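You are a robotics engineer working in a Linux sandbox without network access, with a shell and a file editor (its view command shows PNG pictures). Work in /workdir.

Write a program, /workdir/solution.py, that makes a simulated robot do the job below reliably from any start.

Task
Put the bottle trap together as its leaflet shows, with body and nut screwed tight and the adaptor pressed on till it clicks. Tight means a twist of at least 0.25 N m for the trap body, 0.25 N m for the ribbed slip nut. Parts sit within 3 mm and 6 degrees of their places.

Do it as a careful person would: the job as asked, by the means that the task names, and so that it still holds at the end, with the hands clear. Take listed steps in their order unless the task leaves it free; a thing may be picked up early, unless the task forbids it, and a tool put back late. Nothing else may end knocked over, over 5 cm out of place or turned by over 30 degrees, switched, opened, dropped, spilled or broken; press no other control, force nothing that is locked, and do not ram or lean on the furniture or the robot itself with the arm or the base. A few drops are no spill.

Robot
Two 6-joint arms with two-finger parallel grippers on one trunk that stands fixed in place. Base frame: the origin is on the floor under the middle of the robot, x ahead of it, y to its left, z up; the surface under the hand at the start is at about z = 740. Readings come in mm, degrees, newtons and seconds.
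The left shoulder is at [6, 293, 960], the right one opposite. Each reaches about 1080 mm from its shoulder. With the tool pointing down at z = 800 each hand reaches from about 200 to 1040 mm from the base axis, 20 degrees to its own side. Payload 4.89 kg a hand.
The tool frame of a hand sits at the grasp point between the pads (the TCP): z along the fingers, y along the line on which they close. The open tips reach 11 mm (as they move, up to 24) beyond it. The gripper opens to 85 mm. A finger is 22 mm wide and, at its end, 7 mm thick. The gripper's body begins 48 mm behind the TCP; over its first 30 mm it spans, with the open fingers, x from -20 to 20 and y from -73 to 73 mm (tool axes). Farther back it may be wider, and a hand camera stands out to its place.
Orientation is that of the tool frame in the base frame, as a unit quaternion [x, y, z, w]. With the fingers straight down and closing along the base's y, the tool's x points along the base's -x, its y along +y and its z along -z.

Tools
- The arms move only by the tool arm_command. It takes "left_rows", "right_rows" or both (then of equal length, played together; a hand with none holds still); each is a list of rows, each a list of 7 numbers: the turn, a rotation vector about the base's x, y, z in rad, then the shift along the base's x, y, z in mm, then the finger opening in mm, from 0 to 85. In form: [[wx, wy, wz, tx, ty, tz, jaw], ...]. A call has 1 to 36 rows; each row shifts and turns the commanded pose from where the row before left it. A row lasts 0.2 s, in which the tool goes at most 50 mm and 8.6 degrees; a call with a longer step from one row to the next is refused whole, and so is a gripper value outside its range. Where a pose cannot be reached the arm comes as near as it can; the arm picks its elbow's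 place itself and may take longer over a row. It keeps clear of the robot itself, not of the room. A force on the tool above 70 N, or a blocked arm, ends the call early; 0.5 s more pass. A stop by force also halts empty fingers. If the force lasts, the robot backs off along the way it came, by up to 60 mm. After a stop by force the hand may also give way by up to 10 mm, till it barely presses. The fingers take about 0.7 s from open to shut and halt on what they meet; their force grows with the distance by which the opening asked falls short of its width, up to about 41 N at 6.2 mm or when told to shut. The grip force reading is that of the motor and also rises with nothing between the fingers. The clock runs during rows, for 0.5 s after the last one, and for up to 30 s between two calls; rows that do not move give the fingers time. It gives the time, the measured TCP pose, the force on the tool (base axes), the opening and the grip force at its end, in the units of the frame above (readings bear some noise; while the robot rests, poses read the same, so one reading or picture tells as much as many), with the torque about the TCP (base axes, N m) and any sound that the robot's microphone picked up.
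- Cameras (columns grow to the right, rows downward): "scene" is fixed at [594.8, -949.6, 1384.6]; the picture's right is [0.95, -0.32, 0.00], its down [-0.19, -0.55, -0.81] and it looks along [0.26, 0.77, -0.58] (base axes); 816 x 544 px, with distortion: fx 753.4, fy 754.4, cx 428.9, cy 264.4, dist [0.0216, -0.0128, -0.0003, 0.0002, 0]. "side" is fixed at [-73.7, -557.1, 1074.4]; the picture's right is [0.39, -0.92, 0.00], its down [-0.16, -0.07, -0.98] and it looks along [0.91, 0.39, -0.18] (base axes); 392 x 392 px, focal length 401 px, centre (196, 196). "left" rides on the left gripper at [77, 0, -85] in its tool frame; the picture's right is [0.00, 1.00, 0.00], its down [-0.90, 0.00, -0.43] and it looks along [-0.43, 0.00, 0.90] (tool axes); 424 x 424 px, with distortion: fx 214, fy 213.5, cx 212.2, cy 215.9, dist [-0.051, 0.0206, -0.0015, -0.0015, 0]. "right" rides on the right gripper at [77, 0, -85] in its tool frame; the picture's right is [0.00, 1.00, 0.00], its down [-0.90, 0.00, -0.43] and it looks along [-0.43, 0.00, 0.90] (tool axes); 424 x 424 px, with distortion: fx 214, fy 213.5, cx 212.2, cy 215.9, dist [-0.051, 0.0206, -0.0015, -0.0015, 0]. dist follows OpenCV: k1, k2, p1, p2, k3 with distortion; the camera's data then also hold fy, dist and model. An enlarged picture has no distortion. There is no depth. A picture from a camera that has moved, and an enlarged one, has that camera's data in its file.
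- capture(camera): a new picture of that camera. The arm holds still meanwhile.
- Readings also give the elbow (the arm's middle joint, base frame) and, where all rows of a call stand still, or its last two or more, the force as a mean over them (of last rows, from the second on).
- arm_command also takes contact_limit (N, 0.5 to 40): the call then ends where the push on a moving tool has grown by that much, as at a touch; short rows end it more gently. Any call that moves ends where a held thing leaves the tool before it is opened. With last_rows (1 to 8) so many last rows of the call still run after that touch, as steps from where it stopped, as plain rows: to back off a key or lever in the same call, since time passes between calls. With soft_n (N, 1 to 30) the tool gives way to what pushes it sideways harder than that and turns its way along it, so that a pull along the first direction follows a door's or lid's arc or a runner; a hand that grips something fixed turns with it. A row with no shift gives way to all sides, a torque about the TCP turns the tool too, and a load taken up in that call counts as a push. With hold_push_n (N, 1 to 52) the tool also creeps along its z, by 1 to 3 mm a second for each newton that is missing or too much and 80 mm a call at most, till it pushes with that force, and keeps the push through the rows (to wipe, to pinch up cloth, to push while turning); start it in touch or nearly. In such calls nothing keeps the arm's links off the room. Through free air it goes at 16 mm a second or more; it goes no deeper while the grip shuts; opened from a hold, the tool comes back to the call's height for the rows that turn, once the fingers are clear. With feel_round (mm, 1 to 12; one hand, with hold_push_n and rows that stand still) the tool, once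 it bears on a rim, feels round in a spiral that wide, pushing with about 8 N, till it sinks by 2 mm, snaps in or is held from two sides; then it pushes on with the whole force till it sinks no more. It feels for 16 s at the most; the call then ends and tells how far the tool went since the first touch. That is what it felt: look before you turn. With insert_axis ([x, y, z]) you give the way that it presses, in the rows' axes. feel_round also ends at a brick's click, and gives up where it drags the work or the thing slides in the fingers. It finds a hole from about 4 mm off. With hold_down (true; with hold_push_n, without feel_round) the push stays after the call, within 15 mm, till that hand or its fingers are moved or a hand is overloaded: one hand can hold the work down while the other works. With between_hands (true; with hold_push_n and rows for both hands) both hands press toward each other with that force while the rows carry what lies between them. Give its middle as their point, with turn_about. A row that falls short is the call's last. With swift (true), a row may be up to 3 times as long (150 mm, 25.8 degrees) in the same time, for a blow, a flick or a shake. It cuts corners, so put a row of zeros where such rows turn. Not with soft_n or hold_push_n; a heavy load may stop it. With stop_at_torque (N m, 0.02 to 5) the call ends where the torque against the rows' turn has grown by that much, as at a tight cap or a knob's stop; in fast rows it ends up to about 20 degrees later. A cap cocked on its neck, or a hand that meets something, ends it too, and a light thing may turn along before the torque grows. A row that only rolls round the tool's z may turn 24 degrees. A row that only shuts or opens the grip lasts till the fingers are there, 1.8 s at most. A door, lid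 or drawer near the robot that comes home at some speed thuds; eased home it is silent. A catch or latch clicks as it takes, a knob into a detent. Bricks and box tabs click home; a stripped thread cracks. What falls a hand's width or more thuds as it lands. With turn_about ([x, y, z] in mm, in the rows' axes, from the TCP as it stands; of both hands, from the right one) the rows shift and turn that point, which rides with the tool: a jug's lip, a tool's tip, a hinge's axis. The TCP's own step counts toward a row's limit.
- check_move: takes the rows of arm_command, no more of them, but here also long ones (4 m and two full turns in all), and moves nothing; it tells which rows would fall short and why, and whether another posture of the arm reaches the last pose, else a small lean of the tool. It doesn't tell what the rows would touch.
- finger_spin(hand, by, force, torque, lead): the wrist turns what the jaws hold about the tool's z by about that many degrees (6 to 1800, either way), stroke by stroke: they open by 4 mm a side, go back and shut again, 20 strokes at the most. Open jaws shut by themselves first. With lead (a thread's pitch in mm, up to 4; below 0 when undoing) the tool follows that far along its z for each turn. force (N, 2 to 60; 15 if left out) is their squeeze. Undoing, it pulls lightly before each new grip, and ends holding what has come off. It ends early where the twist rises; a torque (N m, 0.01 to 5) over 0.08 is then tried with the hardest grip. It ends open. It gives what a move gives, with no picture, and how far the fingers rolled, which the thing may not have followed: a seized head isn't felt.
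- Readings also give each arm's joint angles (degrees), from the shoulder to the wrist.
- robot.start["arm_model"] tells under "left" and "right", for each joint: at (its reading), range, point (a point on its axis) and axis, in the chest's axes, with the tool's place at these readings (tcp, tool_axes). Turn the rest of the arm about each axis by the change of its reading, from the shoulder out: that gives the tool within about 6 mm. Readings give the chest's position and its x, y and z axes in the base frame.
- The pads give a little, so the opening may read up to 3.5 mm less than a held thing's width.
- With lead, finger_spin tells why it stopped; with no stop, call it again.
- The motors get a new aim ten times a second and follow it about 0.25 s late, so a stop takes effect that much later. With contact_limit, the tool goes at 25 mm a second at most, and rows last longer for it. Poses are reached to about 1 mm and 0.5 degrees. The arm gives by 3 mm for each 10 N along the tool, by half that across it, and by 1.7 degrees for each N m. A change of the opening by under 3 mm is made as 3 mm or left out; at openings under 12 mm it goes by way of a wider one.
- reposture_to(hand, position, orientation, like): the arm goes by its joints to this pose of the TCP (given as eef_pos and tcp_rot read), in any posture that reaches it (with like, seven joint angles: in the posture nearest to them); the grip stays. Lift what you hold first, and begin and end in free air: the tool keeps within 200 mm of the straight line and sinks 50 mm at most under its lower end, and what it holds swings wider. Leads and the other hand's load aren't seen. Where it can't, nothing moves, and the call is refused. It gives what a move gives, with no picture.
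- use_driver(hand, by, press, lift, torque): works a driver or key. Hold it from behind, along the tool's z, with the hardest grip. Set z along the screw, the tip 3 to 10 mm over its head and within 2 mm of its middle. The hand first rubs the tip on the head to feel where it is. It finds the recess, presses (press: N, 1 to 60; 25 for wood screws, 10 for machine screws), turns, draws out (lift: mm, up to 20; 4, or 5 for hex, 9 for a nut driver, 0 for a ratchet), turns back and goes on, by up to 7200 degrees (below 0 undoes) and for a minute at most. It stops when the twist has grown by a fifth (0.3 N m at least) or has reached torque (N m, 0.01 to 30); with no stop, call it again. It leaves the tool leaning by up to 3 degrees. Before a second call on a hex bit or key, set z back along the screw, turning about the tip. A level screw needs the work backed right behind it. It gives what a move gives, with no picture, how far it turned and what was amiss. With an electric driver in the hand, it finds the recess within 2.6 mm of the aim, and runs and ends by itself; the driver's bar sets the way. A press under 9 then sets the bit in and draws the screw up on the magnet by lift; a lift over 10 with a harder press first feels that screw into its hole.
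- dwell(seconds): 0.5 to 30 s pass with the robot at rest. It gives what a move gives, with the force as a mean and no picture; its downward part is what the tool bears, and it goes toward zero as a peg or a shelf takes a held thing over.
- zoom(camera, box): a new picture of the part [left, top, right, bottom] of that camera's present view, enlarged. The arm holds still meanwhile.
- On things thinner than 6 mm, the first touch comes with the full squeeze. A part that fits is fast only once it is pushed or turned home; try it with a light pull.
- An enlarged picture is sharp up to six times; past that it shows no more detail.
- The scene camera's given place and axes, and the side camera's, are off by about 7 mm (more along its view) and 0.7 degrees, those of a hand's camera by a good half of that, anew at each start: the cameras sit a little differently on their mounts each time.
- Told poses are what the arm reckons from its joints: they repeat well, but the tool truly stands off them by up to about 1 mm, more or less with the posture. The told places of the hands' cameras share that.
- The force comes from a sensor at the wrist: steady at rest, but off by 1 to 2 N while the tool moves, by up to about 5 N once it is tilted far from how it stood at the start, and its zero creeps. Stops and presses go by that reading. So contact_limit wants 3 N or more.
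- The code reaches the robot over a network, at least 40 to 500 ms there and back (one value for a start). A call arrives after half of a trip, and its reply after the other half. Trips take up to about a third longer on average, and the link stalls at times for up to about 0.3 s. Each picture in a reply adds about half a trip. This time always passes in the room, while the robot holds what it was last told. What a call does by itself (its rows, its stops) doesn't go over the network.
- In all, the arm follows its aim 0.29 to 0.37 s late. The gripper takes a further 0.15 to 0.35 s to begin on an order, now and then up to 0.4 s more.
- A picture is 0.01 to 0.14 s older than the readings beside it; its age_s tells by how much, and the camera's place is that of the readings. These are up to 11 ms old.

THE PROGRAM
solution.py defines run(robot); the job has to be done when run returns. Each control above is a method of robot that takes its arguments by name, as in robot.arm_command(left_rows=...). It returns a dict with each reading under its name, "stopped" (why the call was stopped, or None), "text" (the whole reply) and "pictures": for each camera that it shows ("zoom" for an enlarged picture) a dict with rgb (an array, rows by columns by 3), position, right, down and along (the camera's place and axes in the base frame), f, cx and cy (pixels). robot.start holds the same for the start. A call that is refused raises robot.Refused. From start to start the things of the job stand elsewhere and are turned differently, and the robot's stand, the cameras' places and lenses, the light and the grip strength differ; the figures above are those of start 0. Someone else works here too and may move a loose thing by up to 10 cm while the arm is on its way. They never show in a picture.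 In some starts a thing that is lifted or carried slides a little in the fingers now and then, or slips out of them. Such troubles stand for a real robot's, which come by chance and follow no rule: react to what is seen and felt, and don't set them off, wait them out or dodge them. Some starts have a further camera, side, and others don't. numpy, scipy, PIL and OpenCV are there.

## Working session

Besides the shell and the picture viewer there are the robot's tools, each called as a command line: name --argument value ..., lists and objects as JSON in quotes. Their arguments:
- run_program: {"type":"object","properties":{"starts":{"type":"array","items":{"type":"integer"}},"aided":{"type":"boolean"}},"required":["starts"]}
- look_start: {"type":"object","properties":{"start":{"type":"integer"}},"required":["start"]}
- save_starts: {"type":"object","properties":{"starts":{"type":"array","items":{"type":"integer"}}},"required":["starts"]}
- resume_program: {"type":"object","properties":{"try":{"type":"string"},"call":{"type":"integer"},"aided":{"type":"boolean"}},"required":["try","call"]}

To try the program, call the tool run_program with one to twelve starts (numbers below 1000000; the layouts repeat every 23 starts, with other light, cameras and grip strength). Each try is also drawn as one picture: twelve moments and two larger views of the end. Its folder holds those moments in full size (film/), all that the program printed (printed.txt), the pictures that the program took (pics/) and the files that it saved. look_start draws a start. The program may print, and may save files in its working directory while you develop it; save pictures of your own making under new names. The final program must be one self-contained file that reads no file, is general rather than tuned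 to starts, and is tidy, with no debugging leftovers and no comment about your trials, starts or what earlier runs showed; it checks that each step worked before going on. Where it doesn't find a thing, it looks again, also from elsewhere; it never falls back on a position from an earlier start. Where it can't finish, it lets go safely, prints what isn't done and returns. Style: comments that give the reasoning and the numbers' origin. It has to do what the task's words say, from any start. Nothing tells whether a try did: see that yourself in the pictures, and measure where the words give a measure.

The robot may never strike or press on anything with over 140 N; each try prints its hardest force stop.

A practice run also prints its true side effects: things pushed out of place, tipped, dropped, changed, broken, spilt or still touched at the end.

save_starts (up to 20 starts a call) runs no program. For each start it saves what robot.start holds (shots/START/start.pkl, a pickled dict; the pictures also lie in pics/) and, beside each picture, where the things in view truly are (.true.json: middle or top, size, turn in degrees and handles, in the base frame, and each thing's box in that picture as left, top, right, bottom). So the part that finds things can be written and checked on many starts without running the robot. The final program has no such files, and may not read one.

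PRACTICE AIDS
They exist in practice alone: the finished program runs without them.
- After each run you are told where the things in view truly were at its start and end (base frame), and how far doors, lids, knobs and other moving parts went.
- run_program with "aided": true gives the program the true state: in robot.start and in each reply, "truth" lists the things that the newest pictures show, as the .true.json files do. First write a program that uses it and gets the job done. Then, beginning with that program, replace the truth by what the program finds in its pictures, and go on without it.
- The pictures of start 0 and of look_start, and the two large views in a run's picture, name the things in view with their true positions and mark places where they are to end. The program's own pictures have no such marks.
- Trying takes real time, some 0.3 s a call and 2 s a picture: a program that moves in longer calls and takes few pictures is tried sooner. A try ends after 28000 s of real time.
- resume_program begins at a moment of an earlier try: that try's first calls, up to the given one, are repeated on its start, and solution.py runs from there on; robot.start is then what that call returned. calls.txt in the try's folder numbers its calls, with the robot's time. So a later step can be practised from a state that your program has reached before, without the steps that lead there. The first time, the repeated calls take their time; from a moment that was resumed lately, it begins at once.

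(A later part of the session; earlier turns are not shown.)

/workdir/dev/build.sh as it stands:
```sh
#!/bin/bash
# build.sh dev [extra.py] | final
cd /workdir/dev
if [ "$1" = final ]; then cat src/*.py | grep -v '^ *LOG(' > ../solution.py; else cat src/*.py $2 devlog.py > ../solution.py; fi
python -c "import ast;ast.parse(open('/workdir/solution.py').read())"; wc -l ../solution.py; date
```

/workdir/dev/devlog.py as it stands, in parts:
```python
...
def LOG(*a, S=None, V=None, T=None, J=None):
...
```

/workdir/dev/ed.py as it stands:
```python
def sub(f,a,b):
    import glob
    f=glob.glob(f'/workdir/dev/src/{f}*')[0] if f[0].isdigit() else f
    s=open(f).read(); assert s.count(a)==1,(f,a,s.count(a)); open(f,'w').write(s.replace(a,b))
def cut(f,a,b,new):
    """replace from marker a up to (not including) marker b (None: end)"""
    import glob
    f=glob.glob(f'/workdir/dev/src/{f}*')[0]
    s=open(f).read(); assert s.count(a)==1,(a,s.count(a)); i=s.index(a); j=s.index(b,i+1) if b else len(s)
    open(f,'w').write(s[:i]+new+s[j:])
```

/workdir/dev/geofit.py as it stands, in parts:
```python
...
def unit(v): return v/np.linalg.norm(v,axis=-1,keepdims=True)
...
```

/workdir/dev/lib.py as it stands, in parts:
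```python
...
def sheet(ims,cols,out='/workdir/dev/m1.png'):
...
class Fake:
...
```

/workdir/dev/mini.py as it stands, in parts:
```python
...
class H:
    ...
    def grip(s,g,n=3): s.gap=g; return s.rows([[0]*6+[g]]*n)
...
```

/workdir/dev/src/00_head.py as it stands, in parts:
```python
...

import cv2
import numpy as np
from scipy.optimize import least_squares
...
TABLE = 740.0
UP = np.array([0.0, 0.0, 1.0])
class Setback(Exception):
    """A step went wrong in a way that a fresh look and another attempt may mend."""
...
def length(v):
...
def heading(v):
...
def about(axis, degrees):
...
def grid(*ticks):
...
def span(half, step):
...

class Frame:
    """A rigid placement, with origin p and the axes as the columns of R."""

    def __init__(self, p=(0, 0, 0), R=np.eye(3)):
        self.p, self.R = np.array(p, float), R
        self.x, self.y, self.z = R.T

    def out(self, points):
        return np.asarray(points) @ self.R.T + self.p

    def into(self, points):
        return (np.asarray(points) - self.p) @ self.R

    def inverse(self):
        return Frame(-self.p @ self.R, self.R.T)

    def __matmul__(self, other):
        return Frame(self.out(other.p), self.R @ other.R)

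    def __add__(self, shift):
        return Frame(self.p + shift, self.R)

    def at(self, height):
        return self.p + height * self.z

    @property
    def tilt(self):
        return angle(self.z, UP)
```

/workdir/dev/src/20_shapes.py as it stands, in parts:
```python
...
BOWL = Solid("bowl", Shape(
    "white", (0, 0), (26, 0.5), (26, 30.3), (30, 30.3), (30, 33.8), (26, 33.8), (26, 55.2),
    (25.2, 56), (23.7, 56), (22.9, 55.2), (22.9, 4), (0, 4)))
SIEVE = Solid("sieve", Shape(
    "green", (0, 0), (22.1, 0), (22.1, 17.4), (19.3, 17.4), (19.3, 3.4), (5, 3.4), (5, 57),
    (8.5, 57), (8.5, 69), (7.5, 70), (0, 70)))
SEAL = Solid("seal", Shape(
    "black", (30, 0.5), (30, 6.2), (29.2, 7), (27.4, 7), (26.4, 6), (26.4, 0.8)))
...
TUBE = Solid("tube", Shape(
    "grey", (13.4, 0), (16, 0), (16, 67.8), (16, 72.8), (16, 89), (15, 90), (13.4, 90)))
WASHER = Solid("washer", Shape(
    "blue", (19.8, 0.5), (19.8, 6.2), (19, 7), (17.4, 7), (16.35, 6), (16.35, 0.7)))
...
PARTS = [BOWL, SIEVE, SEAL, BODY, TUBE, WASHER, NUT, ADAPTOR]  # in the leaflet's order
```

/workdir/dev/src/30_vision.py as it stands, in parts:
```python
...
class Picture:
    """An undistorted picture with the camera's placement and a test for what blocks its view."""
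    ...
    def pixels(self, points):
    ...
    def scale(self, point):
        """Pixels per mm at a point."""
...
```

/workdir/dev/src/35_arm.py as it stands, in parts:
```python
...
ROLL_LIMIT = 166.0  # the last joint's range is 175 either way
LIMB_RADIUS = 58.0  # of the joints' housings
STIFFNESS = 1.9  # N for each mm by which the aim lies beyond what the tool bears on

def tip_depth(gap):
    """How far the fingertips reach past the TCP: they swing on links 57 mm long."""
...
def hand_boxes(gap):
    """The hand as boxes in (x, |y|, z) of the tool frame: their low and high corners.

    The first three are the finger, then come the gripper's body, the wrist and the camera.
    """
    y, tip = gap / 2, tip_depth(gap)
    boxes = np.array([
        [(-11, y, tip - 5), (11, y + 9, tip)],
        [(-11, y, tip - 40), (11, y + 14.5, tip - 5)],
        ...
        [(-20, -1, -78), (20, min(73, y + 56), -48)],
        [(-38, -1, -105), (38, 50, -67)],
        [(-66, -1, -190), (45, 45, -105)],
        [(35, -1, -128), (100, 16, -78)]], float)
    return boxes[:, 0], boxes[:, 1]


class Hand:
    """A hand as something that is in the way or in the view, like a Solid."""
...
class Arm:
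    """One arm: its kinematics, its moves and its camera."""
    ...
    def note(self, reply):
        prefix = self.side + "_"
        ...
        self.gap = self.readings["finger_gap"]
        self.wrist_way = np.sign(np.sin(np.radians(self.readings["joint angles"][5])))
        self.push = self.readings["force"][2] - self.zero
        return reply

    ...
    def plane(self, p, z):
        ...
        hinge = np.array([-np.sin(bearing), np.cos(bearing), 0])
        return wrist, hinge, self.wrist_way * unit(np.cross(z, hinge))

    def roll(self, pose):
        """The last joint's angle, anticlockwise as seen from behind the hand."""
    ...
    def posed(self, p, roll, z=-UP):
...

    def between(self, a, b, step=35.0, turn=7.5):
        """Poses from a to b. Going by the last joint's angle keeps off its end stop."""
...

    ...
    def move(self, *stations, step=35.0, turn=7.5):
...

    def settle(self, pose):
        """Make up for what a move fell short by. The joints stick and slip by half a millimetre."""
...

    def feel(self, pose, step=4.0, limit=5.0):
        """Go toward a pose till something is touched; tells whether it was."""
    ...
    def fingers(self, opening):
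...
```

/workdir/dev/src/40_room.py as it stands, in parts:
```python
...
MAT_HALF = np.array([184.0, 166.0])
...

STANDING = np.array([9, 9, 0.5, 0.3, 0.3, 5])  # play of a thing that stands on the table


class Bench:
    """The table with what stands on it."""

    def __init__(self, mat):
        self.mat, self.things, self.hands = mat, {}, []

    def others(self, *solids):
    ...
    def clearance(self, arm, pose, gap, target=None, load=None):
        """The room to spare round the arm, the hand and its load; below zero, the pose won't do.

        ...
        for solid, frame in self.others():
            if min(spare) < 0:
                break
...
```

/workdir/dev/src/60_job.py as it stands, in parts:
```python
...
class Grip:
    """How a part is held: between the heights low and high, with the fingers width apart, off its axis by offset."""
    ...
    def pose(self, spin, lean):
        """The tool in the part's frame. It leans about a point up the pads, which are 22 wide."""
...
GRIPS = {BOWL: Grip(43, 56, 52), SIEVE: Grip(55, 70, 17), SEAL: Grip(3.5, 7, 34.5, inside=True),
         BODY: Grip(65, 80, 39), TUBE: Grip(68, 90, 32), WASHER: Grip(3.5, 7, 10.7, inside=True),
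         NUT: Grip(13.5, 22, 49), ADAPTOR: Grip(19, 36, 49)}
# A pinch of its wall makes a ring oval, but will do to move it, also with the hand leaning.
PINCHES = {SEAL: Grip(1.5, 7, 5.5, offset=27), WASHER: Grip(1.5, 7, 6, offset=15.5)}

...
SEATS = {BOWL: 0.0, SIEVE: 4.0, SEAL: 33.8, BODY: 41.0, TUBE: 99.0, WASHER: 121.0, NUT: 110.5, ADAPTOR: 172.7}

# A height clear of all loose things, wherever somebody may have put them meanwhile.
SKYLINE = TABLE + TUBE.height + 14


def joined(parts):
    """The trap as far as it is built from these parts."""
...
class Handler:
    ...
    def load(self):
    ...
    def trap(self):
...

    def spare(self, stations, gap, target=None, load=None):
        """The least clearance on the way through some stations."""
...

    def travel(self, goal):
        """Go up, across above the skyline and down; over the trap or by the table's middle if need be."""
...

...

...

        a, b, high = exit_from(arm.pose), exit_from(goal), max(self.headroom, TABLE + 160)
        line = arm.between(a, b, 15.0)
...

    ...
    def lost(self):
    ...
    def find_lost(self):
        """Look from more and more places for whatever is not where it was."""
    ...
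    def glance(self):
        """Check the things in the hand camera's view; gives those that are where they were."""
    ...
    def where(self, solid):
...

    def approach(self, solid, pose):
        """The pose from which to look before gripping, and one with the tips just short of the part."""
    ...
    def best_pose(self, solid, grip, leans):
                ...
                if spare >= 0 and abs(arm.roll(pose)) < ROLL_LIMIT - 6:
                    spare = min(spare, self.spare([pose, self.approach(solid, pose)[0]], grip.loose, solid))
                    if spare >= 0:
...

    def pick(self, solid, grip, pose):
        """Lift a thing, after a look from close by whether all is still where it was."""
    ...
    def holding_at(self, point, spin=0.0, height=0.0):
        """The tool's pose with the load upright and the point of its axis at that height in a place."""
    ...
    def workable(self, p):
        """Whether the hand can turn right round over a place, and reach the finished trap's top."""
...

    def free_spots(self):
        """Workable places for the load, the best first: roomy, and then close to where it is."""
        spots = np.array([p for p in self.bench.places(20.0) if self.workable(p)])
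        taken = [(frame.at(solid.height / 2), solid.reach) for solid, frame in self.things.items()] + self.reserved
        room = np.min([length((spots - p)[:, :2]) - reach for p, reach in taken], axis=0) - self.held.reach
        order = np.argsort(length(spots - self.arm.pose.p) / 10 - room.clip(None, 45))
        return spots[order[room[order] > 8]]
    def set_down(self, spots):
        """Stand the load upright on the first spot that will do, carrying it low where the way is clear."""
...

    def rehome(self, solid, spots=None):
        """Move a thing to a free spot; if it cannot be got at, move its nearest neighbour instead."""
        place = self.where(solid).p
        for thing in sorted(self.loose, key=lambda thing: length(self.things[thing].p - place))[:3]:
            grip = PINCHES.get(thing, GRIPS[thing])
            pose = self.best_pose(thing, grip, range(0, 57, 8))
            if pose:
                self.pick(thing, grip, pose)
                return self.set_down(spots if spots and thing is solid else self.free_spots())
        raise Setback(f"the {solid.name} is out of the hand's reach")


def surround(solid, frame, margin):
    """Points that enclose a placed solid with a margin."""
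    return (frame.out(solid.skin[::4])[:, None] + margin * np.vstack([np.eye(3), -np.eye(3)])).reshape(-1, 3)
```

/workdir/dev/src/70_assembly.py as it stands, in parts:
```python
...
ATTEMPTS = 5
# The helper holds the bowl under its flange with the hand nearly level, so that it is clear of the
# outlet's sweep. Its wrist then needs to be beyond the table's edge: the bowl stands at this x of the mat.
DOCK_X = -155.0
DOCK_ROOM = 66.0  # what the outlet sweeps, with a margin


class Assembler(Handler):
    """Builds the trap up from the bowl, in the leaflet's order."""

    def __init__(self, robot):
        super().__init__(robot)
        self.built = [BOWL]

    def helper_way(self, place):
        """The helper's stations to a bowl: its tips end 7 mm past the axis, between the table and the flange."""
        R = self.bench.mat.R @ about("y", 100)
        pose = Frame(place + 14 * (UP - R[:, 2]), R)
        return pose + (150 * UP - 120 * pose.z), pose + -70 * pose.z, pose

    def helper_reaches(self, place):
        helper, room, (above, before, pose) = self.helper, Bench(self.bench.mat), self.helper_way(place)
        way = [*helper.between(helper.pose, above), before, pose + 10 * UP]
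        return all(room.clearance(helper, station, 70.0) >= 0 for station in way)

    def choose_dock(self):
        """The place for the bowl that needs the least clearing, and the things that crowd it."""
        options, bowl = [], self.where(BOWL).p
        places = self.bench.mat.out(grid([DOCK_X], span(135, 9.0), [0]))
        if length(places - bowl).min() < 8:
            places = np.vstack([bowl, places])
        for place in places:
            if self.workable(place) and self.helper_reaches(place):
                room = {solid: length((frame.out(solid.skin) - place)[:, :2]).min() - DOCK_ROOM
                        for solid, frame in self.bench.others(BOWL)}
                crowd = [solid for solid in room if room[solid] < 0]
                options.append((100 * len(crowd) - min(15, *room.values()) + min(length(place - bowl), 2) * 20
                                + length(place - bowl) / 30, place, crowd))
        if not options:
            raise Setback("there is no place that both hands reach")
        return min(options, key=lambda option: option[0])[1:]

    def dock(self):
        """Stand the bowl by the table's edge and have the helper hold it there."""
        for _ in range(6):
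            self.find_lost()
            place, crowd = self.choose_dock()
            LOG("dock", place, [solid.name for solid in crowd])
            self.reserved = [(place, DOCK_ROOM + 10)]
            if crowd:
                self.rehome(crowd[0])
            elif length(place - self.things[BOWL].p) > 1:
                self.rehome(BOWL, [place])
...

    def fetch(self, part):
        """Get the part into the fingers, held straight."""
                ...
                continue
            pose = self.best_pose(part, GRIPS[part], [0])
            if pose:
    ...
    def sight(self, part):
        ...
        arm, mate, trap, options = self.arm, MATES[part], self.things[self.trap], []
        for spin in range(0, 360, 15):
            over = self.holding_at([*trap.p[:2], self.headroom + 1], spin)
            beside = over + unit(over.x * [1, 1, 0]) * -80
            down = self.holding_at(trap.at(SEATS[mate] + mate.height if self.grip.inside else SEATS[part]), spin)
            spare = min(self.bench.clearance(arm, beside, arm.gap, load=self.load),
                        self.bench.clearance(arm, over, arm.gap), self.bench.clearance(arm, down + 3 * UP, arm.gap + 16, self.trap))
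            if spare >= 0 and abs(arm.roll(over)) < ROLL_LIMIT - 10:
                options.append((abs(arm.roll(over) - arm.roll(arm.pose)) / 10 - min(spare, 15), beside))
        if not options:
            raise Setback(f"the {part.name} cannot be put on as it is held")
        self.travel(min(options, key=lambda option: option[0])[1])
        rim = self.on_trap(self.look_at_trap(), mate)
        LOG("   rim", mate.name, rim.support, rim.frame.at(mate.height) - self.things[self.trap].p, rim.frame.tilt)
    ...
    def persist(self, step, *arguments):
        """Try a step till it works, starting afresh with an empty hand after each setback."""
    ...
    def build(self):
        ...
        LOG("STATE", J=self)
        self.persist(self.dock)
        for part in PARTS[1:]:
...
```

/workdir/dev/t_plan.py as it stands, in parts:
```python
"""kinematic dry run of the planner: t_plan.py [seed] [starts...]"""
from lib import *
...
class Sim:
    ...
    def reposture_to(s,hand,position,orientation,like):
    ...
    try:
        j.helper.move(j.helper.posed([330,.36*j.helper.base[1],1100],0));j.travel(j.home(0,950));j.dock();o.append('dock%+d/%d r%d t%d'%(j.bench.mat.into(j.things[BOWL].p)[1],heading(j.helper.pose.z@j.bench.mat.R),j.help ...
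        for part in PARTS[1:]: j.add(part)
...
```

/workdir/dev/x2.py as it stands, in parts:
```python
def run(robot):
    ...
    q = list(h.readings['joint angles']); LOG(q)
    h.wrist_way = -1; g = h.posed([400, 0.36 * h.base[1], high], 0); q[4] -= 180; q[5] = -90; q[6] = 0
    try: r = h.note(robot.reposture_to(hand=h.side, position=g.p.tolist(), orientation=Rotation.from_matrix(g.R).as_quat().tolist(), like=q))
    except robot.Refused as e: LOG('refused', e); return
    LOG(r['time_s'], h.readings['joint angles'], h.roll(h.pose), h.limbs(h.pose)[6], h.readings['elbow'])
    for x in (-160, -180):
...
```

run_program --starts '[14]' --aided true

```text
start 14: the program ran to its end; ended at 8 s after 3 calls; force stops 0; side effects: none; picture: runs/023_start14/film.png
truly, at the start (base frame, mm): trap bowl middle [688.0, 388.0, 768.0], turned 18.0 degrees; scrap sieve middle [414.0, 385.0, 775.0], turned -168.0 degrees; bowl seal middle [513.0, 449.0, 743.0], turned -90.0 degrees; inlet tube middle [478.0, 348.0, 785.0], turned -36.0 degrees; tube washer middle [678.0, 536.0, 743.0], turned -51.0 degrees; trap body middle [382.0, 460.0, 780.0], turned 176.0 degrees; ribbed slip nut middle [549.0, 533.0, 752.0], turned -121.0 degrees; waste adaptor middle [458.0, 253.0, 758.0], turned -77.0 degrees; wooden linen tray middle [580.0, 30.0, 751.0], turned -90.0 degrees; hand towel middle [512.0, -183.0, 760.0], its own corners [[606.0, -142.0, 741.0], [519.0, -99.0, 741.0], [403.0, -292.0, 741.0], [510.0, -159.0, 768.0]], 24% lying open
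truly, at the end (base frame, mm): trap bowl middle [688.0, 388.0, 768.0], turned 18.0 degrees; scrap sieve middle [414.0, 385.0, 775.0], turned -168.0 degrees; bowl seal middle [513.0, 449.0, 743.0], turned -90.0 degrees; inlet tube middle [478.0, 348.0, 785.0], turned -36.0 degrees; tube washer middle [678.0, 536.0, 743.0], turned -51.0 degrees; trap body middle [382.0, 460.0, 780.0], turned 176.0 degrees; ribbed slip nut middle [549.0, 533.0, 752.0], turned -121.0 degrees; waste adaptor middle [458.0, 253.0, 758.0], turned -77.0 degrees; wooden linen tray middle [580.0, 30.0, 751.0], turned -90.0 degrees; hand towel middle [512.0, -183.0, 760.0], its own corners [[606.0, -142.0, 741.0], [519.0, -99.0, 741.0], [403.0, -292.0, 741.0], [510.0, -159.0, 768.0]], 24% lying open; leaflet middle [884.0, 374.0, 873.0], turned -90.0 degrees
```

```bash
cd /workdir; cut -c1-360 runs/023_start14/log.txt
```

```text
[24.3, -18.4, 0, 111.5, 92.9, 89.9, 0.2]
refused it found no way there; nothing moved
cpu 1.61
```

```bash
cd /workdir/dev; python - <<'E'
from ed import *
sub('x2.py','''    h.wrist_way = -1; g = h.posed([400, 0.36 * h.base[1], high], 0); q[4] -= 180; q[5] = -90; q[6] = 0
    try: r = h.note(robot.reposture_to(hand=h.side, position=g.p.tolist(), orientation=Rotation.from_matrix(g.R).as_quat().tolist(), like=q))
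    except robot.Refused as e: LOG('refused', e); return
''','''    q[4] = 0; q[5] = -90; q[6] = 0
    for p in ([400, 0, 1000], [450, -100, 1100], [600, -100, 1100], [500, -250, 1200], [600, -300, 1000]):
        h.wrist_way = -1; z = unit(unit((np.array(p) - h.base) * [1, 1, 0]) - .3 * UP); g = h.posed(p, 0, z)
        try: r = h.note(robot.reposture_to(hand=h.side, position=g.p.tolist(), orientation=Rotation.from_matrix(g.R).as_quat().tolist(), like=q)); LOG('ok', p); break
        except robot.Refused as e: LOG('refused', p, e)
    else: return
''')
E
./build.sh dev x2.py
```

```text
1532 ../solution.py
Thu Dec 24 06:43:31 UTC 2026
```

run_program --starts '[14]' --aided true

```text
start 14: the program ran to its end; ended at 50 s after 83 calls; force stops 0; side effects: none; picture: runs/024_start14/film.png
truly, at the start (base frame, mm): trap bowl middle [688.0, 388.0, 768.0], turned 18.0 degrees; scrap sieve middle [414.0, 385.0, 775.0], turned -168.0 degrees; bowl seal middle [513.0, 449.0, 743.0], turned -90.0 degrees; inlet tube middle [478.0, 348.0, 785.0], turned -36.0 degrees; tube washer middle [678.0, 536.0, 743.0], turned -51.0 degrees; trap body middle [382.0, 460.0, 780.0], turned 176.0 degrees; ribbed slip nut middle [549.0, 533.0, 752.0], turned -121.0 degrees; waste adaptor middle [458.0, 253.0, 758.0], turned -77.0 degrees; wooden linen tray middle [580.0, 30.0, 751.0], turned -90.0 degrees; hand towel middle [512.0, -183.0, 760.0], its own corners [[606.0, -142.0, 741.0], [519.0, -99.0, 741.0], [403.0, -292.0, 741.0], [510.0, -159.0, 768.0]], 24% lying open
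truly, at the end (base frame, mm): trap bowl middle [688.0, 388.0, 768.0], turned 18.0 degrees; scrap sieve middle [414.0, 385.0, 775.0], turned -168.0 degrees; bowl seal middle [513.0, 449.0, 743.0], turned -90.0 degrees; inlet tube middle [478.0, 348.0, 785.0], turned -36.0 degrees; tube washer middle [678.0, 536.0, 743.0], turned -51.0 degrees; trap body middle [382.0, 460.0, 780.0], turned 176.0 degrees; ribbed slip nut middle [549.0, 533.0, 752.0], turned -121.0 degrees; waste adaptor middle [458.0, 253.0, 758.0], turned -77.0 degrees; wooden linen tray middle [580.0, 30.0, 751.0], turned -90.0 degrees; hand towel middle [512.0, -183.0, 760.0], its own corners [[606.0, -142.0, 741.0], [519.0, -99.0, 741.0], [403.0, -292.0, 741.0], [510.0, -159.0, 768.0]], 24% lying open; leaflet middle [884.0, 374.0, 873.0], turned -90.0 degrees
```

```bash
cd /workdir; cut -c1-360 runs/024_start14/log.txt
```

```text
[24.2, -18.6, 0, 111.7, 93.3, 89.8, -0.1]
ok [400, 0, 1000]
11.30 [25.2, -1.9, 0, 126.1, 15.6, -65.4, -0.2] 0.17 [ 44.18 -419.81 1384.65] [44.1, -419.8, 1385.1]
-160 -130 10 20[ r169:1..2B r-10:1..2B] 30[ r173:1..2B r-6:1..2B] 40[ r176:1..2B r-3:1..2B] 50[ r179:0..2J6 r0:1..2B] 60[ r-177:2..2J6 r2:ok]
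-160 -130 18 20[ r161:1..2B r-18:1..2B] 30[ r168:1..2B r-11:1..2B] 40[ r173:ok r-6:ok] 50[ r178:0..2J6 r-1:ok] 60[ r-176:ok r3:ok]
-160 -60 10 20[ r168:-1..2A r-11:0..2A] 30[ r172:1..2B r-7:1..2B] 40[ r175:1..2B r-4:1..2B] 50[ r178:0..2J6 r-1:1..2B] 60[ r-178:0..2J6 r1:ok]
-160 -60 18 20[ r160:0..2A r-19:0..2A] 30[ r167:1..2B r-12:1..2B] 40[ r172:ok r-7:ok] 50[ r177:ok r-2:ok] 60[ r-178:0..2J6 r1:ok]
-180 -130 10 20[ r168:1..2B r-11:1..2B] 30[ r172:1..2B r-7:1..2B] 40[ r176:1..2B r-3:1..2B] 50[ r178:0..2J6 r-1:1..2B] 60[ r-178:0..2J6 r1:1..1B]
-180 -130 18 20[ r160:1..2A r-19:1..2A] 30[ r167:1..2B r-12:1..2B] 40[ r173:2..2B r-6:2..2B] 50[ r178:1..2J6 r-1:ok] 60[ r-177:ok r2:ok]
-180 -60 10 20[ r167:-1..2A r-12:0..2A] 30[ r172:1..2B r-7:1..2B] 40[ r175:1..2B r-4:1..2B] 50[ r178:1..2B r-1:1..2B] 60[ r-179:0..2J6 r0:1..1B]
-180 -60 18 20[ r158:-1..2A r-21:0..2A] 30[ r166:1..2A r-13:1..2A] 40[ r171:2..2B r-8:2..2B] 50[ r176:ok r-3:ok] 60[ r-178:0..2J6 r1:ok]
cpu 2.04
```

```bash
cd /workdir/dev; python - <<'E'
from lib import *
ims=[]
for st,side in ((13,'right'),(16,'left'),(17,'right'),(9,'right'),(36,'right'),(39,'left')):
    d,th=load(st);p=Picture(d['pictures']['scene']);a=Arm(Fake(d),side)
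    im=(255*((np.exp(p.log)-20).clip(0,255)[:,:,::-1]/255)**.55).astype('u1')
    k=4;im=cv2.resize(im,None,fx=k,fy=k,interpolation=cv2.INTER_CUBIC)
    for j,(lo,hi) in enumerate(zip(*hand_boxes(85))):
        if j<4: continue
        lo=lo.copy();lo[1]=-hi[1];C=grid(*zip(lo,hi));q=(p.pixels(a.pose.out(C))+.5)*k
        for u in range(8):
            for b in (1,2,4):
                if not u&b: cv2.line(im,tuple(q[u].astype(int)),tuple(q[u|b].astype(int)),[(0,255,255),(255,0,255),(0,255,0)][j%3],1,cv2.LINE_AA)
    c=p.pixels(a.pose.at(-100))*k;s=p.scale(a.pose.at(-100))*k*130
    M=np.array([[220/s,0,220-220/s*c[0]],[0,220/s,220-220/s*c[1]]]);ims.append(cv2.warpAffine(im,M,(440,440),flags=cv2.INTER_AREA))
sheet(ims,3)
E
```

```text
(no output)
```

View /workdir/dev/m1.png

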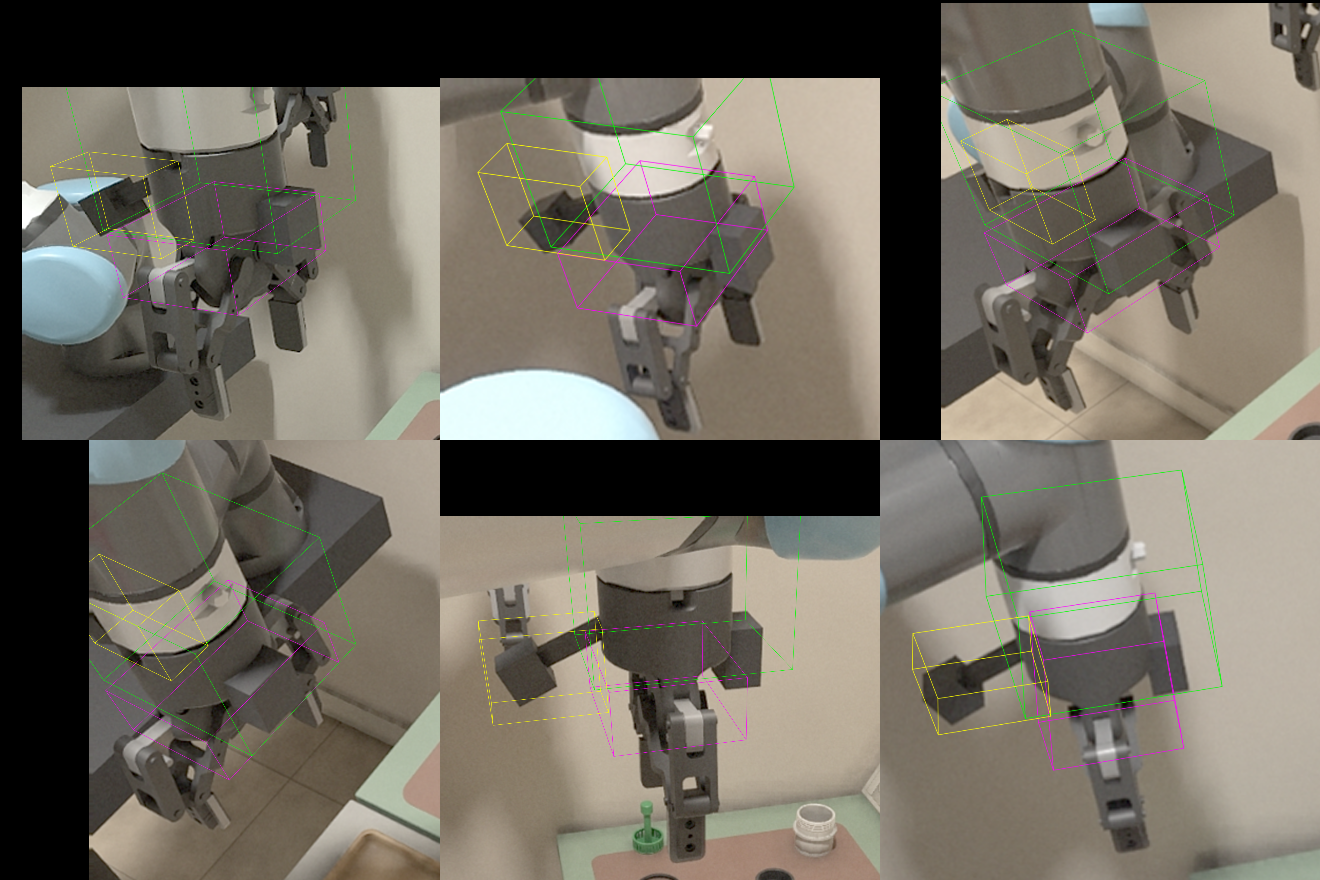

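```bash
cd /workdir/dev; cp -r src src_old2; python - <<'E'
from ed import *
sub('35','''then come the gripper's body, the wrist and the camera.''','''then come the gripper's body, the wrist, its cable box and the camera.''')
sub('35','''        [(-38, -1, -105), (38, 50, -67)],
        [(-66, -1, -190), (45, 45, -105)],
''','''        [(-30, -1, -103), (30, 50, -67)],
        [(-42, -1, -190), (42, 42, -103)],
        [(-54, -1, -170), (-35, 17, -100)],
''')
sub('35','''        self.wrist_way = np.sign(np.sin(np.radians(self.readings["joint angles"][5])))
''','''        self.flipped = self.readings["joint angles"][5] < 0
''')
sub('35',"self.wrist_way * unit(np.cross(z, hinge))","unit(np.cross(z, hinge)) * (-1 if self.flipped else 1)")
sub('35','''    def settle(self, pose):''','''    def flip_wrist(self):
        """Turn the wrist over, so that its last link stands above a level hand rather than below."""
        pose, angles = self.turned_over().pose, self.readings["joint angles"]
        self.note(self.robot.reposture_to(hand=self.side, position=pose.p.tolist(), like=[*angles[:4], 0, -90, 0],
                                          orientation=Rotation.from_matrix(pose.R).as_quat().tolist()))

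    def settle(self, pose):''')
sub('35','''    def between(self, a, b,''','''    def turned_over(self):
        """The arm as it would stand with its wrist flipped: pointing outward, in the free air ahead of the chest."""
        arm, p = copy(self), np.array([400.0, 0.0, TABLE + 260])
        if not arm.flipped:
            arm.flipped = True
            arm.pose = arm.posed(p, 0, unit(unit((p - arm.base) * [1, 1, 0]) - 0.3 * UP))
        return arm

    def between(self, a, b,''')
sub('00','import cv2\n','from copy import copy\n\nimport cv2\n')

sub('40','''    def __init__(self, mat):
        self.mat, self.things, self.hands = mat, {}, []
''','''    def __init__(self, mat, things=(), hands=()):
        self.mat, self.things, self.hands = mat, dict(things), list(hands)
''')
sub('40','''STANDING = np.array([9, 9, 0.5, 0.3, 0.3, 5])  # play of a thing that stands on the table
''','''STANDING = np.array([9, 9, 0.5, 0.3, 0.3, 5])  # play of a thing that stands on the table
# A height clear of all loose things, wherever somebody may have put them meanwhile.
SKYLINE = TABLE + TUBE.height + 14
''')
sub('60','''
# A height clear of all loose things, wherever somebody may have put them meanwhile.
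SKYLINE = TABLE + TUBE.height + 14
''','')
open('src/40_room.py','a').write('''
    def spare(self, arm, stations, gap, target=None, load=None):
        """The least clearance on the way through some stations."""
        least = np.inf
        for a, b in zip(stations, stations[1:]):
            for pose in arm.between(a, b, 25.0, 15.0)[::-1]:
                least = min(least, self.clearance(arm, pose, gap, target, load))
                if least < -2:
                    return least
        return least

    def approach(self, solid, pose):
        """The pose from which to look before gripping, and one with the tips just short of the part."""
        frame = self.things[solid]
        near = pose + pose.z * (pose.into(frame.out(solid.skin))[:, 2].min() - tip_depth(0) - 6)
        rise = max(20.0, SKYLINE - near.at(tip_depth(0))[2])
        return near + pose.z * rise / min(pose.z[2], -0.7), near

    def best_pose(self, arm, solid, grip, leans=range(0, 57, 8)):
        """The handiest pose of the tool for a grip, at the first of the leans that allows any."""
        for lean in leans:
            options = []
            for spin, signed in grid(range(0, 360, 15), sorted({lean, -lean})):
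                pose = self.things[solid] @ grip.pose(spin, signed)
                spare = self.clearance(arm, pose, grip.loose, solid) if pose.z[2] < -0.45 else -1
                if spare >= 0 and abs(arm.roll(pose)) < ROLL_LIMIT - 6:
                    spare = min(spare, self.spare(arm, [pose, self.approach(solid, pose)[0]], grip.loose, solid))
                    if spare >= 0:
                        options.append((abs(arm.roll(pose) - arm.roll(arm.pose)) / 20 - min(spare, 20), pose))
            if options:
                return cheapest(options)
        return None
''')
sub('00','''class Frame:''','''def cheapest(options):
    """Of pairs of a cost and a choice, the choice that costs least."""
    return min(options, key=lambda option: option[0])[1]


class Frame:''')
cut('60','    def spare(self','    def travel','''    def spare(self, *arguments, **options):
        return self.bench.spare(self.arm, *arguments, **options)

''')
cut('60','    def approach(self','    def pick(','')
s=open('src/60_job.py').read().replace('self.approach(','self.bench.approach(');open('src/60_job.py','w').write(s)
cut('60','    def rehome(','def surround','''    def rehome(self, solid, spots=None):
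        """Move a thing to a free spot; if it cannot be got at, move a neighbour that is in the way instead."""
        place = self.where(solid).p
        neighbours = sorted(self.loose, key=lambda thing: length(self.things[thing].p - place))
        cleared = Bench(self.bench.mat, self.things, self.bench.hands)
        for thing in neighbours[:4]:
            if thing is not solid:
                del cleared.things[thing]
                if not cleared.best_pose(self.arm, solid, CARRYING[solid]):
                    continue
            pose = self.bench.best_pose(self.arm, thing, CARRYING[thing])
            if pose:
                self.pick(thing, CARRYING[thing], pose)
                return self.set_down(spots or self.free_spots() if thing is solid else self.free_spots([(place, 90)]))
        raise Setback(f"the {solid.name} is out of the hand's reach")


''')
sub('60','''PINCHES = {SEAL: Grip(1.5, 7, 5.5, offset=27), WASHER: Grip(1.5, 7, 6, offset=15.5)}''','''CARRYING = {**GRIPS, SEAL: Grip(1.5, 7, 5.5, offset=27), WASHER: Grip(1.5, 7, 6, offset=15.5)}''')
sub('60','def free_spots(self):','def free_spots(self, shunned=()):')
sub('60','''for solid, frame in self.things.items()] + self.reserved
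''','''for solid, frame in self.things.items()]
        taken += [*self.reserved, *shunned]
''')
cut('70','# The helper holds the bowl under','class Assembler','''DOCK_ROOM = 66.0  # what the outlet sweeps, with a margin


class Dock:
    """A place for the bowl by the table's near edge, with the way in which the helper holds it there.

    Its own friction on the mat would not take the twist. The hand lies nearly level, to be under the
    outlet's sweep, with its tips 7 mm past the axis between the table and the flange; what sticks
    out below it is beyond the table's edge.
    """

    # The wrist flipped or not, the hand's yaw and pitch, and the bowl's x on the mat. Where the
    # robot stands close to the table, only a flipped wrist fits between them, coming from aside.
    STANCES = [(False, 0, 10, -155), (True, 25, 14, -150), (True, 40, 18, -155), (True, 50, 18, -168)]

    def __init__(self, mat, place, flipped, yaw, pitch):
        self.place, self.flipped = place, flipped
        R = mat.R @ about("z", yaw) @ about("y", 90 + pitch) @ about("z", 180 * flipped)
        self.pose = Frame(place + 14 * (UP - R[:, 2]), R)
        self.before = self.pose + (5 * UP - 70 * self.pose.z)
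        self.above = self.before + 150 * UP
        self.hand = (Hand(GRIPS[BOWL].width), self.pose)
        self.footprint = [(place, DOCK_ROOM), (self.pose.at(-45), 80.0), (self.pose.at(-100), 80.0)]

    def room_from(self, points):
        return min(length((points - middle)[:, :2]).min() - radius for middle, radius in self.footprint)


''')
cut('70','        self.built = [BOWL]','    def fetch(','''        self.built = [BOWL]
        self.dock = None  # where the helper is at the table

    # Holding the bowl

    def helper_reaches(self, dock):
        """Whether the helper gets to a dock clear of the room, the robot's beam and the other arm."""
        arm, helper = self.arm, self.helper.turned_over() if dock.flipped else self.helper
        way = [helper.pose, dock.above, dock.before, dock.pose + 8 * UP]
        if helper.flipped != dock.flipped or Bench(self.bench.mat).spare(helper, way, 70.0) < 0:
            return False
        limbs = np.vstack([helper.limbs(pose) for pose in way[1:]])
        corners = self.bench.mat.out(grid([-1, 1], [-1, 1], [1]) * [*MAT_HALF, 100])
        others = np.vstack([points for p in corners if (points := arm.limbs(arm.posed(p, 0))) is not None])
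        return (length(limbs[:, None] - others).min() > 2 * LIMB_RADIUS + 10
                and length((limbs[6:, ::2] - BEAM_EDGE).clip(0)).min() > LIMB_RADIUS)

    def docks(self):
        """The docks that both hands reach, in the first stance that has several."""
        mat, bowl = self.bench.mat, self.where(BOWL).p
        docks = []
        for *stance, x in Dock.STANCES:
            places = mat.out(grid([x], span(135, 9.0), [0]))
            places = [bowl, *places] if length(places - bowl).min() < 7 else places
            docks += [dock for place in places if self.workable(place)
                      if self.helper_reaches(dock := Dock(mat, place, *stance))]
            if len(docks) >= 8:
                break
        if not docks:
            raise Setback("there is no place that both hands reach")
        return docks

    def choose_dock(self):
        """The dock that needs the least clearing, and the things that are in its way."""
        options = []
        for dock in self.docks():
            room = {solid: dock.room_from(frame.out(solid.skin)) for solid, frame in self.bench.others(BOWL)}
            crowd, far = [solid for solid in room if room[solid] < 0], length(dock.place - self.things[BOWL].p)
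            options.append((100 * len(crowd) - min(15, *room.values()) + 40 * (far > 1) + far / 30, (dock, crowd)))
        dock, crowd = cheapest(options)
        return dock, crowd or self.boxed_in(dock)

    def boxed_in(self, dock):
        """The parts that the hand could not get at, past the trap and the helper, when their turn comes."""
        parts = []
        for count, part in enumerate(PARTS[1:], 1):
            later = {solid: self.where(solid) for solid in PARTS[count:]}
            bench = Bench(self.bench.mat, {joined(PARTS[:count]).core: Frame(dock.place), **later}, [dock.hand])
            if not bench.best_pose(self.arm, part, CARRYING[part]):
                parts.append(part)
        return parts

    def moor(self):
        """Stand the bowl by the table's edge and have the helper hold it there."""
        for _ in range(8):
            self.find_lost()
            dock, crowd = self.choose_dock()
            LOG("dock", dock.place, heading(dock.pose.z @ self.bench.mat.R), [solid.name for solid in crowd])
            self.reserved = [(middle, radius + 10) for middle, radius in dock.footprint]
            if crowd:
                self.rehome(crowd[0])
            elif length(dock.place - self.things[BOWL].p) > 1:
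                self.rehome(BOWL, [dock.place])
            else:
                return self.hold_bowl(dock)
        raise Setback("the bowl does not get to the table's edge")

    def hold_bowl(self, dock):
        arm, helper = self.arm, self.helper
        # The working hand waits on the far side, with its camera looking toward the bowl.
        lookouts = [arm.posed(dock.place + 110 * self.bench.mat.x + 200 * UP, roll) for roll in span(150, 30)]
        self.travel(cheapest([(pose.x @ self.bench.mat.x * -1, pose) for pose in lookouts]))
        if dock.flipped and not helper.flipped:
            helper.flip_wrist()
        helper.opening, self.dock = 70.0, dock
        try:
            helper.move(dock.above, dock.before)
            if BOWL not in self.glance() or self.lost() or any(
                    dock.room_from(frame.out(solid.skin)) < -4 for solid, frame in self.bench.others(BOWL)):
                raise Setback("something has been moved")
            pose = dock.pose + (self.things[BOWL].p - dock.place) * [1, 1, 0]
            if helper.feel(pose + UP, limit=8.0):
                raise Setback("the helper met something on its way to the bowl")
            helper.settle(pose)
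            LOG("helper", pose.into(helper.pose.p), helper.readings["joint angles"], S=helper)
            helper.fingers(0.0)
            LOG("helper", S=helper, T=(self.robot, "bowl"))
            if abs(helper.gap - GRIPS[BOWL].width) > 3:
                raise Setback("the helper did not get hold of the bowl")
        except Setback:
            self.dismiss_helper()
            raise
        self.bench.hands = [(Hand(helper.gap), helper.pose)]

    def dismiss_helper(self):
        if self.dock:
            self.helper.fingers(70.0)
            self.helper.move(self.dock.before, step=12.0)
            self.helper.move(self.dock.above)
        self.dock, self.bench.hands = None, []

''')
sub('70','pose = self.best_pose(part, GRIPS[part], [0])','self.where(part)\n            pose = self.bench.best_pose(self.arm, part, GRIPS[part], [0])')
sub('70','self.persist(self.dock)','self.persist(self.moor)')
sub('35','STIFFNESS =','BEAM_EDGE = np.array([165.0, 797.0])  # x and z of the upper front edge of the beam that bears the arms\nSTIFFNESS =')
sub('60','max(self.headroom, TABLE + 160)','max(self.headroom, TABLE + 175)')
cut('70','        for spin in range(0, 360, 15):\n            over =','        rim = self.on_trap','''        for spin in range(0, 360, 15):
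            over = self.holding_at([*trap.p[:2], self.headroom + 1], spin)
            beside = over + unit(over.x * [1, 1, 0]) * -80
            down = self.holding_at(trap.at(SEATS[mate] + mate.height if self.grip.inside else SEATS[part]), spin)
            spare = min(self.spare([over, beside], arm.gap, load=self.load),
                        self.spare([over + UP, over, down + 3 * UP], arm.gap + 16, self.trap, self.load))
            if spare >= 0 and abs(arm.roll(over)) < ROLL_LIMIT - 10:
                options.append((abs(arm.roll(over) - arm.roll(arm.pose)) / 10 - min(spare, 15), beside))
        if not options:
            raise Setback(f"the {part.name} cannot be put on as it is held")
        self.travel(cheapest(options))
''')
s=open('t_plan.py').read()
s=s.replace("j.dock();","j.moor();").replace("j.helper.move(j.helper.posed","j.helper.move(j.helper.posed")
open('t_plan.py','w').write(s)
E
(python t_plan.py 0 9 13 14 16 17 1 2 7 > /tmp/a.txt 2>&1 & python t_plan.py 0 0 3 4 5 6 8 10 11 12 15 18 19 20 21 22 > /tmp/b.txt 2>&1; wait); cat /tmp/a.txt /tmp/b.txt
```

```text
9 l bowl0 dock-135/40 r-5 t114 sieve16 seal16 ^ | 243s cpu 12
13 l body0 ^ bowl16 ^ dock-53/40 r-4 t114 sieve24 !!!!!! the sieve cannot be put on as it is held | 85s cpu 7
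14 l bowl0 ^ dock-45/50 r-3 t97 seal0 washer32 nut32 | 254s cpu 13
16 l adaptor0 bowl8 ^ dock-98/40 r-3 t114 seal24 | 240s cpu 14
17 l adaptor0 ^ bowl0 ^ dock-54/40 r-4 t114 sieve16 seal16 body8 ^ | 274s cpu 14
1 r bowl0 dock+18/0 r-4 t180 sieve8 seal0 ^ | 241s cpu 11
2 r sieve0 ^ bowl0 dock+8/0 r-4 t180 body24 | 243s cpu 11
7 r adaptor0 ^ bowl0 dock+54/0 r-3 t180 | 225s cpu 12
0 r bowl0 ^ dock-134/0 r0 t180 tube16 | 226s cpu 10
3 r body0 bowl0 dock-53/0 r-1 t180 | 224s cpu 11
4 r bowl0 dock-135/0 r-1 t180 sieve8 washer8 | 234s cpu 11
5 r bowl0 ^ dock-108/0 r0 t180 sieve8 body8 | 239s cpu 12
6 r nut0 ^ bowl0 dock+0/0 r-2 t180 sieve8 ^ seal0 ^ | 262s cpu 12
8 r tube0 bowl0 ^ dock-108/0 r-2 t180 body8 ^ adaptor8 | 257s cpu 12
10 r seal0 ^ bowl0 dock-17/0 r-1 t180 | 225s cpu 11
11 r bowl0 ^ dock-108/0 r0 t180 seal0 | 230s cpu 11
12 r bowl0 ^ dock-45/0 r-3 t180 tube16 | 222s cpu 12
15 r nut8 bowl0 ^ !!!!!! the arm has no clear way | 41s cpu 4
18 r bowl0 dock+0/0 r-3 t180 tube16 | 220s cpu 12
19 r bowl0 dock+26/0 r-2 t180 sieve24 | 220s cpu 11
20 r seal0 bowl0 dock+0/0 r-2 t180 body8 | 238s cpu 12
21 r bowl0 dock-116/0 r0 t180 body8 | 220s cpu 11
22 r bowl0 dock+63/0 r-4 t180 tube16 | 224s cpu 11
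```

```bash
cd /workdir/dev; python - <<'E'
from ed import *
sub('40','if min(spare) < 0:','if min(spare) < -2:')
cut('70','        lookouts = [','        if dock.flipped and not','''        mat = self.bench.mat
        lookouts = [arm.posed(dock.place + 70 * mat.x + 190 * UP, roll) for roll in span(150, 30)]
        self.travel(cheapest([(pose.x @ mat.y, pose) for pose in lookouts]))
''')
sub('70','''        # The working hand waits on the far side, with its camera looking toward the bowl.
''','''        # The working hand watches from beyond the bowl, its camera turned away from the wall.
''')
E
cat > /tmp/dbg.py <<'E'
import sys;sys.argv=['x','0','13'];sys.path.insert(0,'.')
exec(open('t_plan.py').read())
arm=j.arm;trap=j.things[j.trap];part=SIEVE
for spin in range(0,360,30):
    over = j.holding_at([*trap.p[:2], j.headroom + 1], spin)
    beside = over + unit(over.x * [1, 1, 0]) * -80
    down = j.holding_at(trap.at(SEATS[part]), spin)
    print(spin,round(arm.roll(over)),round(heading(over.x)),j.spare([over, beside], arm.gap, load=j.load),j.spare([over + UP, over, down + 3 * UP], arm.gap + 16, j.trap, j.load))
E
python /tmp/dbg.py
```

```text
13 l body0 ^ bowl16 ^ dock-53/40 r-4 t114 sieve24 !!!!!! the sieve cannot be put on as it is held | 82s cpu 8
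0 102 -76 42.24458776216467 -4.0
30 132 -46 32.46769849761847 -4.0
60 162 -16 15.811065925983453 -4.0
90 -168 14 -2.3958722231227374 -1.0083077602892088
120 -138 44 -4.504393000079942 -1.158259801201491
150 -108 74 -1.9295814442600676 -0.5293152502047054
180 -78 104 23.294696966220204 -4.0
210 -48 134 36.56636450458383 -4.0
240 -18 164 23.141814858695337 -4.0
270 12 -166 37.86350067981386 -1.8874486714995546
300 42 -136 43.04285707015999 -1.8390509269837523
330 72 -106 43.29950459547083 -0.18893869879585878
```

```bash
cd /workdir/dev; python - <<'E'
from ed import *
sub('70','''            spare = min(self.spare([over, beside], arm.gap, load=self.load),
                        self.spare([over + UP, over, down + 3 * UP], arm.gap + 16, self.trap, self.load))''','''            spare = min(self.spare([beside + UP, beside, over, down + 45 * UP], arm.gap, self.trap, self.load),
                        self.spare([over, down + 3 * UP], self.grip.loose, self.trap))''')
E
(python t_plan.py 0 9 13 14 16 17 15 > /tmp/a.txt 2>&1 & python t_plan.py 1 9 13 14 16 17 15 > /tmp/b.txt 2>&1; wait); cat /tmp/a.txt /tmp/b.txt; ./build.sh dev
```

```text
9 l bowl0 dock-135/40 r-5 t114 sieve16 seal16 ^ | 236s cpu 12
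13 l body0 ^ bowl16 ^ dock-53/40 r-4 t114 sieve24 | 236s cpu 13
14 l bowl0 ^ dock-45/50 r-3 t97 seal0 washer32 nut32 | 252s cpu 12
16 l adaptor0 bowl8 ^ dock-98/40 r-3 t114 seal24 | 237s cpu 13
17 l adaptor0 ^ bowl0 ^ dock-54/40 r-4 t114 sieve16 seal16 body8 ^ | 269s cpu 13
15 r nut8 bowl0 ^ dock+71/0 r-6 t179 seal0 body32 | 259s cpu 9
9 l bowl0 dock-135/40 r-5 t114 sieve16 seal8 | 235s cpu 12
13 l body0 ^ bowl16 ^ dock-98/40 r-3 t114 sieve24 | 235s cpu 13
14 l bowl0 ^ dock-63/50 r-2 t97 seal8 washer32 nut32 | 252s cpu 13
16 l adaptor0 bowl8 ^ dock-98/40 r-3 t114 seal24 | 238s cpu 13
17 l adaptor0 ^ bowl0 ^ dock-54/40 r-4 t114 sieve16 seal16 body8 ^ | 269s cpu 13
15 r adaptor0 ^ bowl0 dock-116/0 r-3 t179 seal8 ^ body24 | 251s cpu 10
1591 ../solution.py
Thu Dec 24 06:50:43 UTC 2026
```

run_program --starts '[14]' --aided true

```text
start 14: the program ran to its end; ended at 168 s after 69 calls; force stops 0; side effects: none; picture: runs/025_start14/film.png
truly, at the start (base frame, mm): trap bowl middle [688.0, 388.0, 768.0], turned 18.0 degrees; scrap sieve middle [414.0, 385.0, 775.0], turned -168.0 degrees; bowl seal middle [513.0, 449.0, 743.0], turned -90.0 degrees; inlet tube middle [478.0, 348.0, 785.0], turned -36.0 degrees; tube washer middle [678.0, 536.0, 743.0], turned -51.0 degrees; trap body middle [382.0, 460.0, 780.0], turned 176.0 degrees; ribbed slip nut middle [549.0, 533.0, 752.0], turned -121.0 degrees; waste adaptor middle [458.0, 253.0, 758.0], turned -77.0 degrees; wooden linen tray middle [580.0, 30.0, 751.0], turned -90.0 degrees; hand towel middle [512.0, -183.0, 760.0], its own corners [[606.0, -142.0, 741.0], [519.0, -99.0, 741.0], [403.0, -292.0, 741.0], [510.0, -159.0, 768.0]], 24% lying open
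truly, at the end (base frame, mm): trap bowl middle [364.0, 251.0, 768.0], turned 18.0 degrees; scrap sieve middle [414.0, 385.0, 775.0], turned -168.0 degrees; bowl seal middle [513.0, 449.0, 743.0], turned -90.0 degrees; inlet tube middle [478.0, 348.0, 785.0], turned -36.0 degrees; tube washer middle [678.0, 536.0, 743.0], turned -51.0 degrees; trap body middle [382.0, 460.0, 780.0], turned 176.0 degrees; ribbed slip nut middle [549.0, 533.0, 752.0], turned -121.0 degrees; waste adaptor middle [458.0, 253.0, 758.0], turned -77.0 degrees; wooden linen tray middle [580.0, 30.0, 751.0], turned -90.0 degrees
Not done: the fingers met something on their way to the bowl
```

```bash
cd /workdir; grep -v "held\|picked" runs/025_start14/log.txt | cut -c1-260 | head -70
```

```text
survey [('sieve', 3, 0.56), ('bowl', 3, 0.4), ('body', 3, 0.32), ('seal', 3, 0.29), ('adaptor', 3, 0.28), ('washer', 1, 0.38), ('tube', 3, 0.26), ('nut', 1, 0.23)]
mount [ 0.63 -0.21 -3.47 -0.3 0.24 -0.08] 0.37 [-0.11 0.09 -0.18 -0.38 -0.08 -1.09 0.24 -0.81 0.58]
dock [374. 296. 740.] 50.00 []
set down bowl [374.72 296.44 739.44] 0.25 | #30 t83 z803.8 F[0.2, -0.2, 0.2] Tz0.03 g52.1/42  the force on the tool chang 
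dock [374. 296. 740.] 50.00 []
 gone bowl None
SETBACK something has been moved | #39 t96 z928.1 F[-0.3, -0.8, -0.7] Tz0.01 g67.7/0   {bowl [364, 251] y18.0 t0 [740, 796]}
dock [374. 296. 740.] 50.00 []
SETBACK the fingers met something on their way to the bowl | #44 t120 z832.0 F[3.2, -1.1, 0.5] Tz0.25 g67.7/0  the force on the tool chang  {bowl [364, 251] y18.0 t0 [740, 796]}
 seeking ['bowl']
dock [374. 296. 740.] 50.00 []
SETBACK the fingers met something on their way to the bowl | #52 t136 z827.5 F[2.5, -1.2, 1.7] Tz0.17 g68.3/0  the force on the tool chang  {bowl [364, 251] y18.0 t0 [740, 796]}
 seeking ['bowl']
dock [374. 296. 740.] 50.00 []
SETBACK the fingers met something on their way to the bowl | #60 t152 z825.8 F[-0.5, -0.7, 0.6] Tz0.10 g68.0/0  the force on the tool chang  {bowl [364, 251] y18.0 t0 [740, 796]}
 seeking ['bowl']
dock [374. 296. 740.] 50.00 []
SETBACK the fingers met something on their way to the bowl | #68 t167 z824.3 F[0.8, -0.9, 0.8] Tz0.01 g68.0/0  the force on the tool chang  {bowl [364, 251] y18.0 t0 [740, 796]}
cpu 34.03
```

```bash
cd /workdir/dev; python - <<'E'
from ed import *
sub('70','''        helper.opening, self.dock = 70.0, dock
''','''        helper.opening, self.way_back = 70.0, [dock.before, dock.above, helper.pose]
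''')
sub('70','''        self.dock = None  # where the helper is at the table
''','''        self.way_back = []  # the helper's, while it is at the table
''')
cut('70','        if self.dock:','    def fetch(','''        way, self.way_back, self.bench.hands = self.way_back, [], []
        if way:
            self.helper.fingers(70.0)
            self.helper.move(way[0], step=12.0)
            self.helper.move(*way[1:])

''')
E
./build.sh dev
```

```text
1591 ../solution.py
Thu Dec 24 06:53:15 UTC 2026
```

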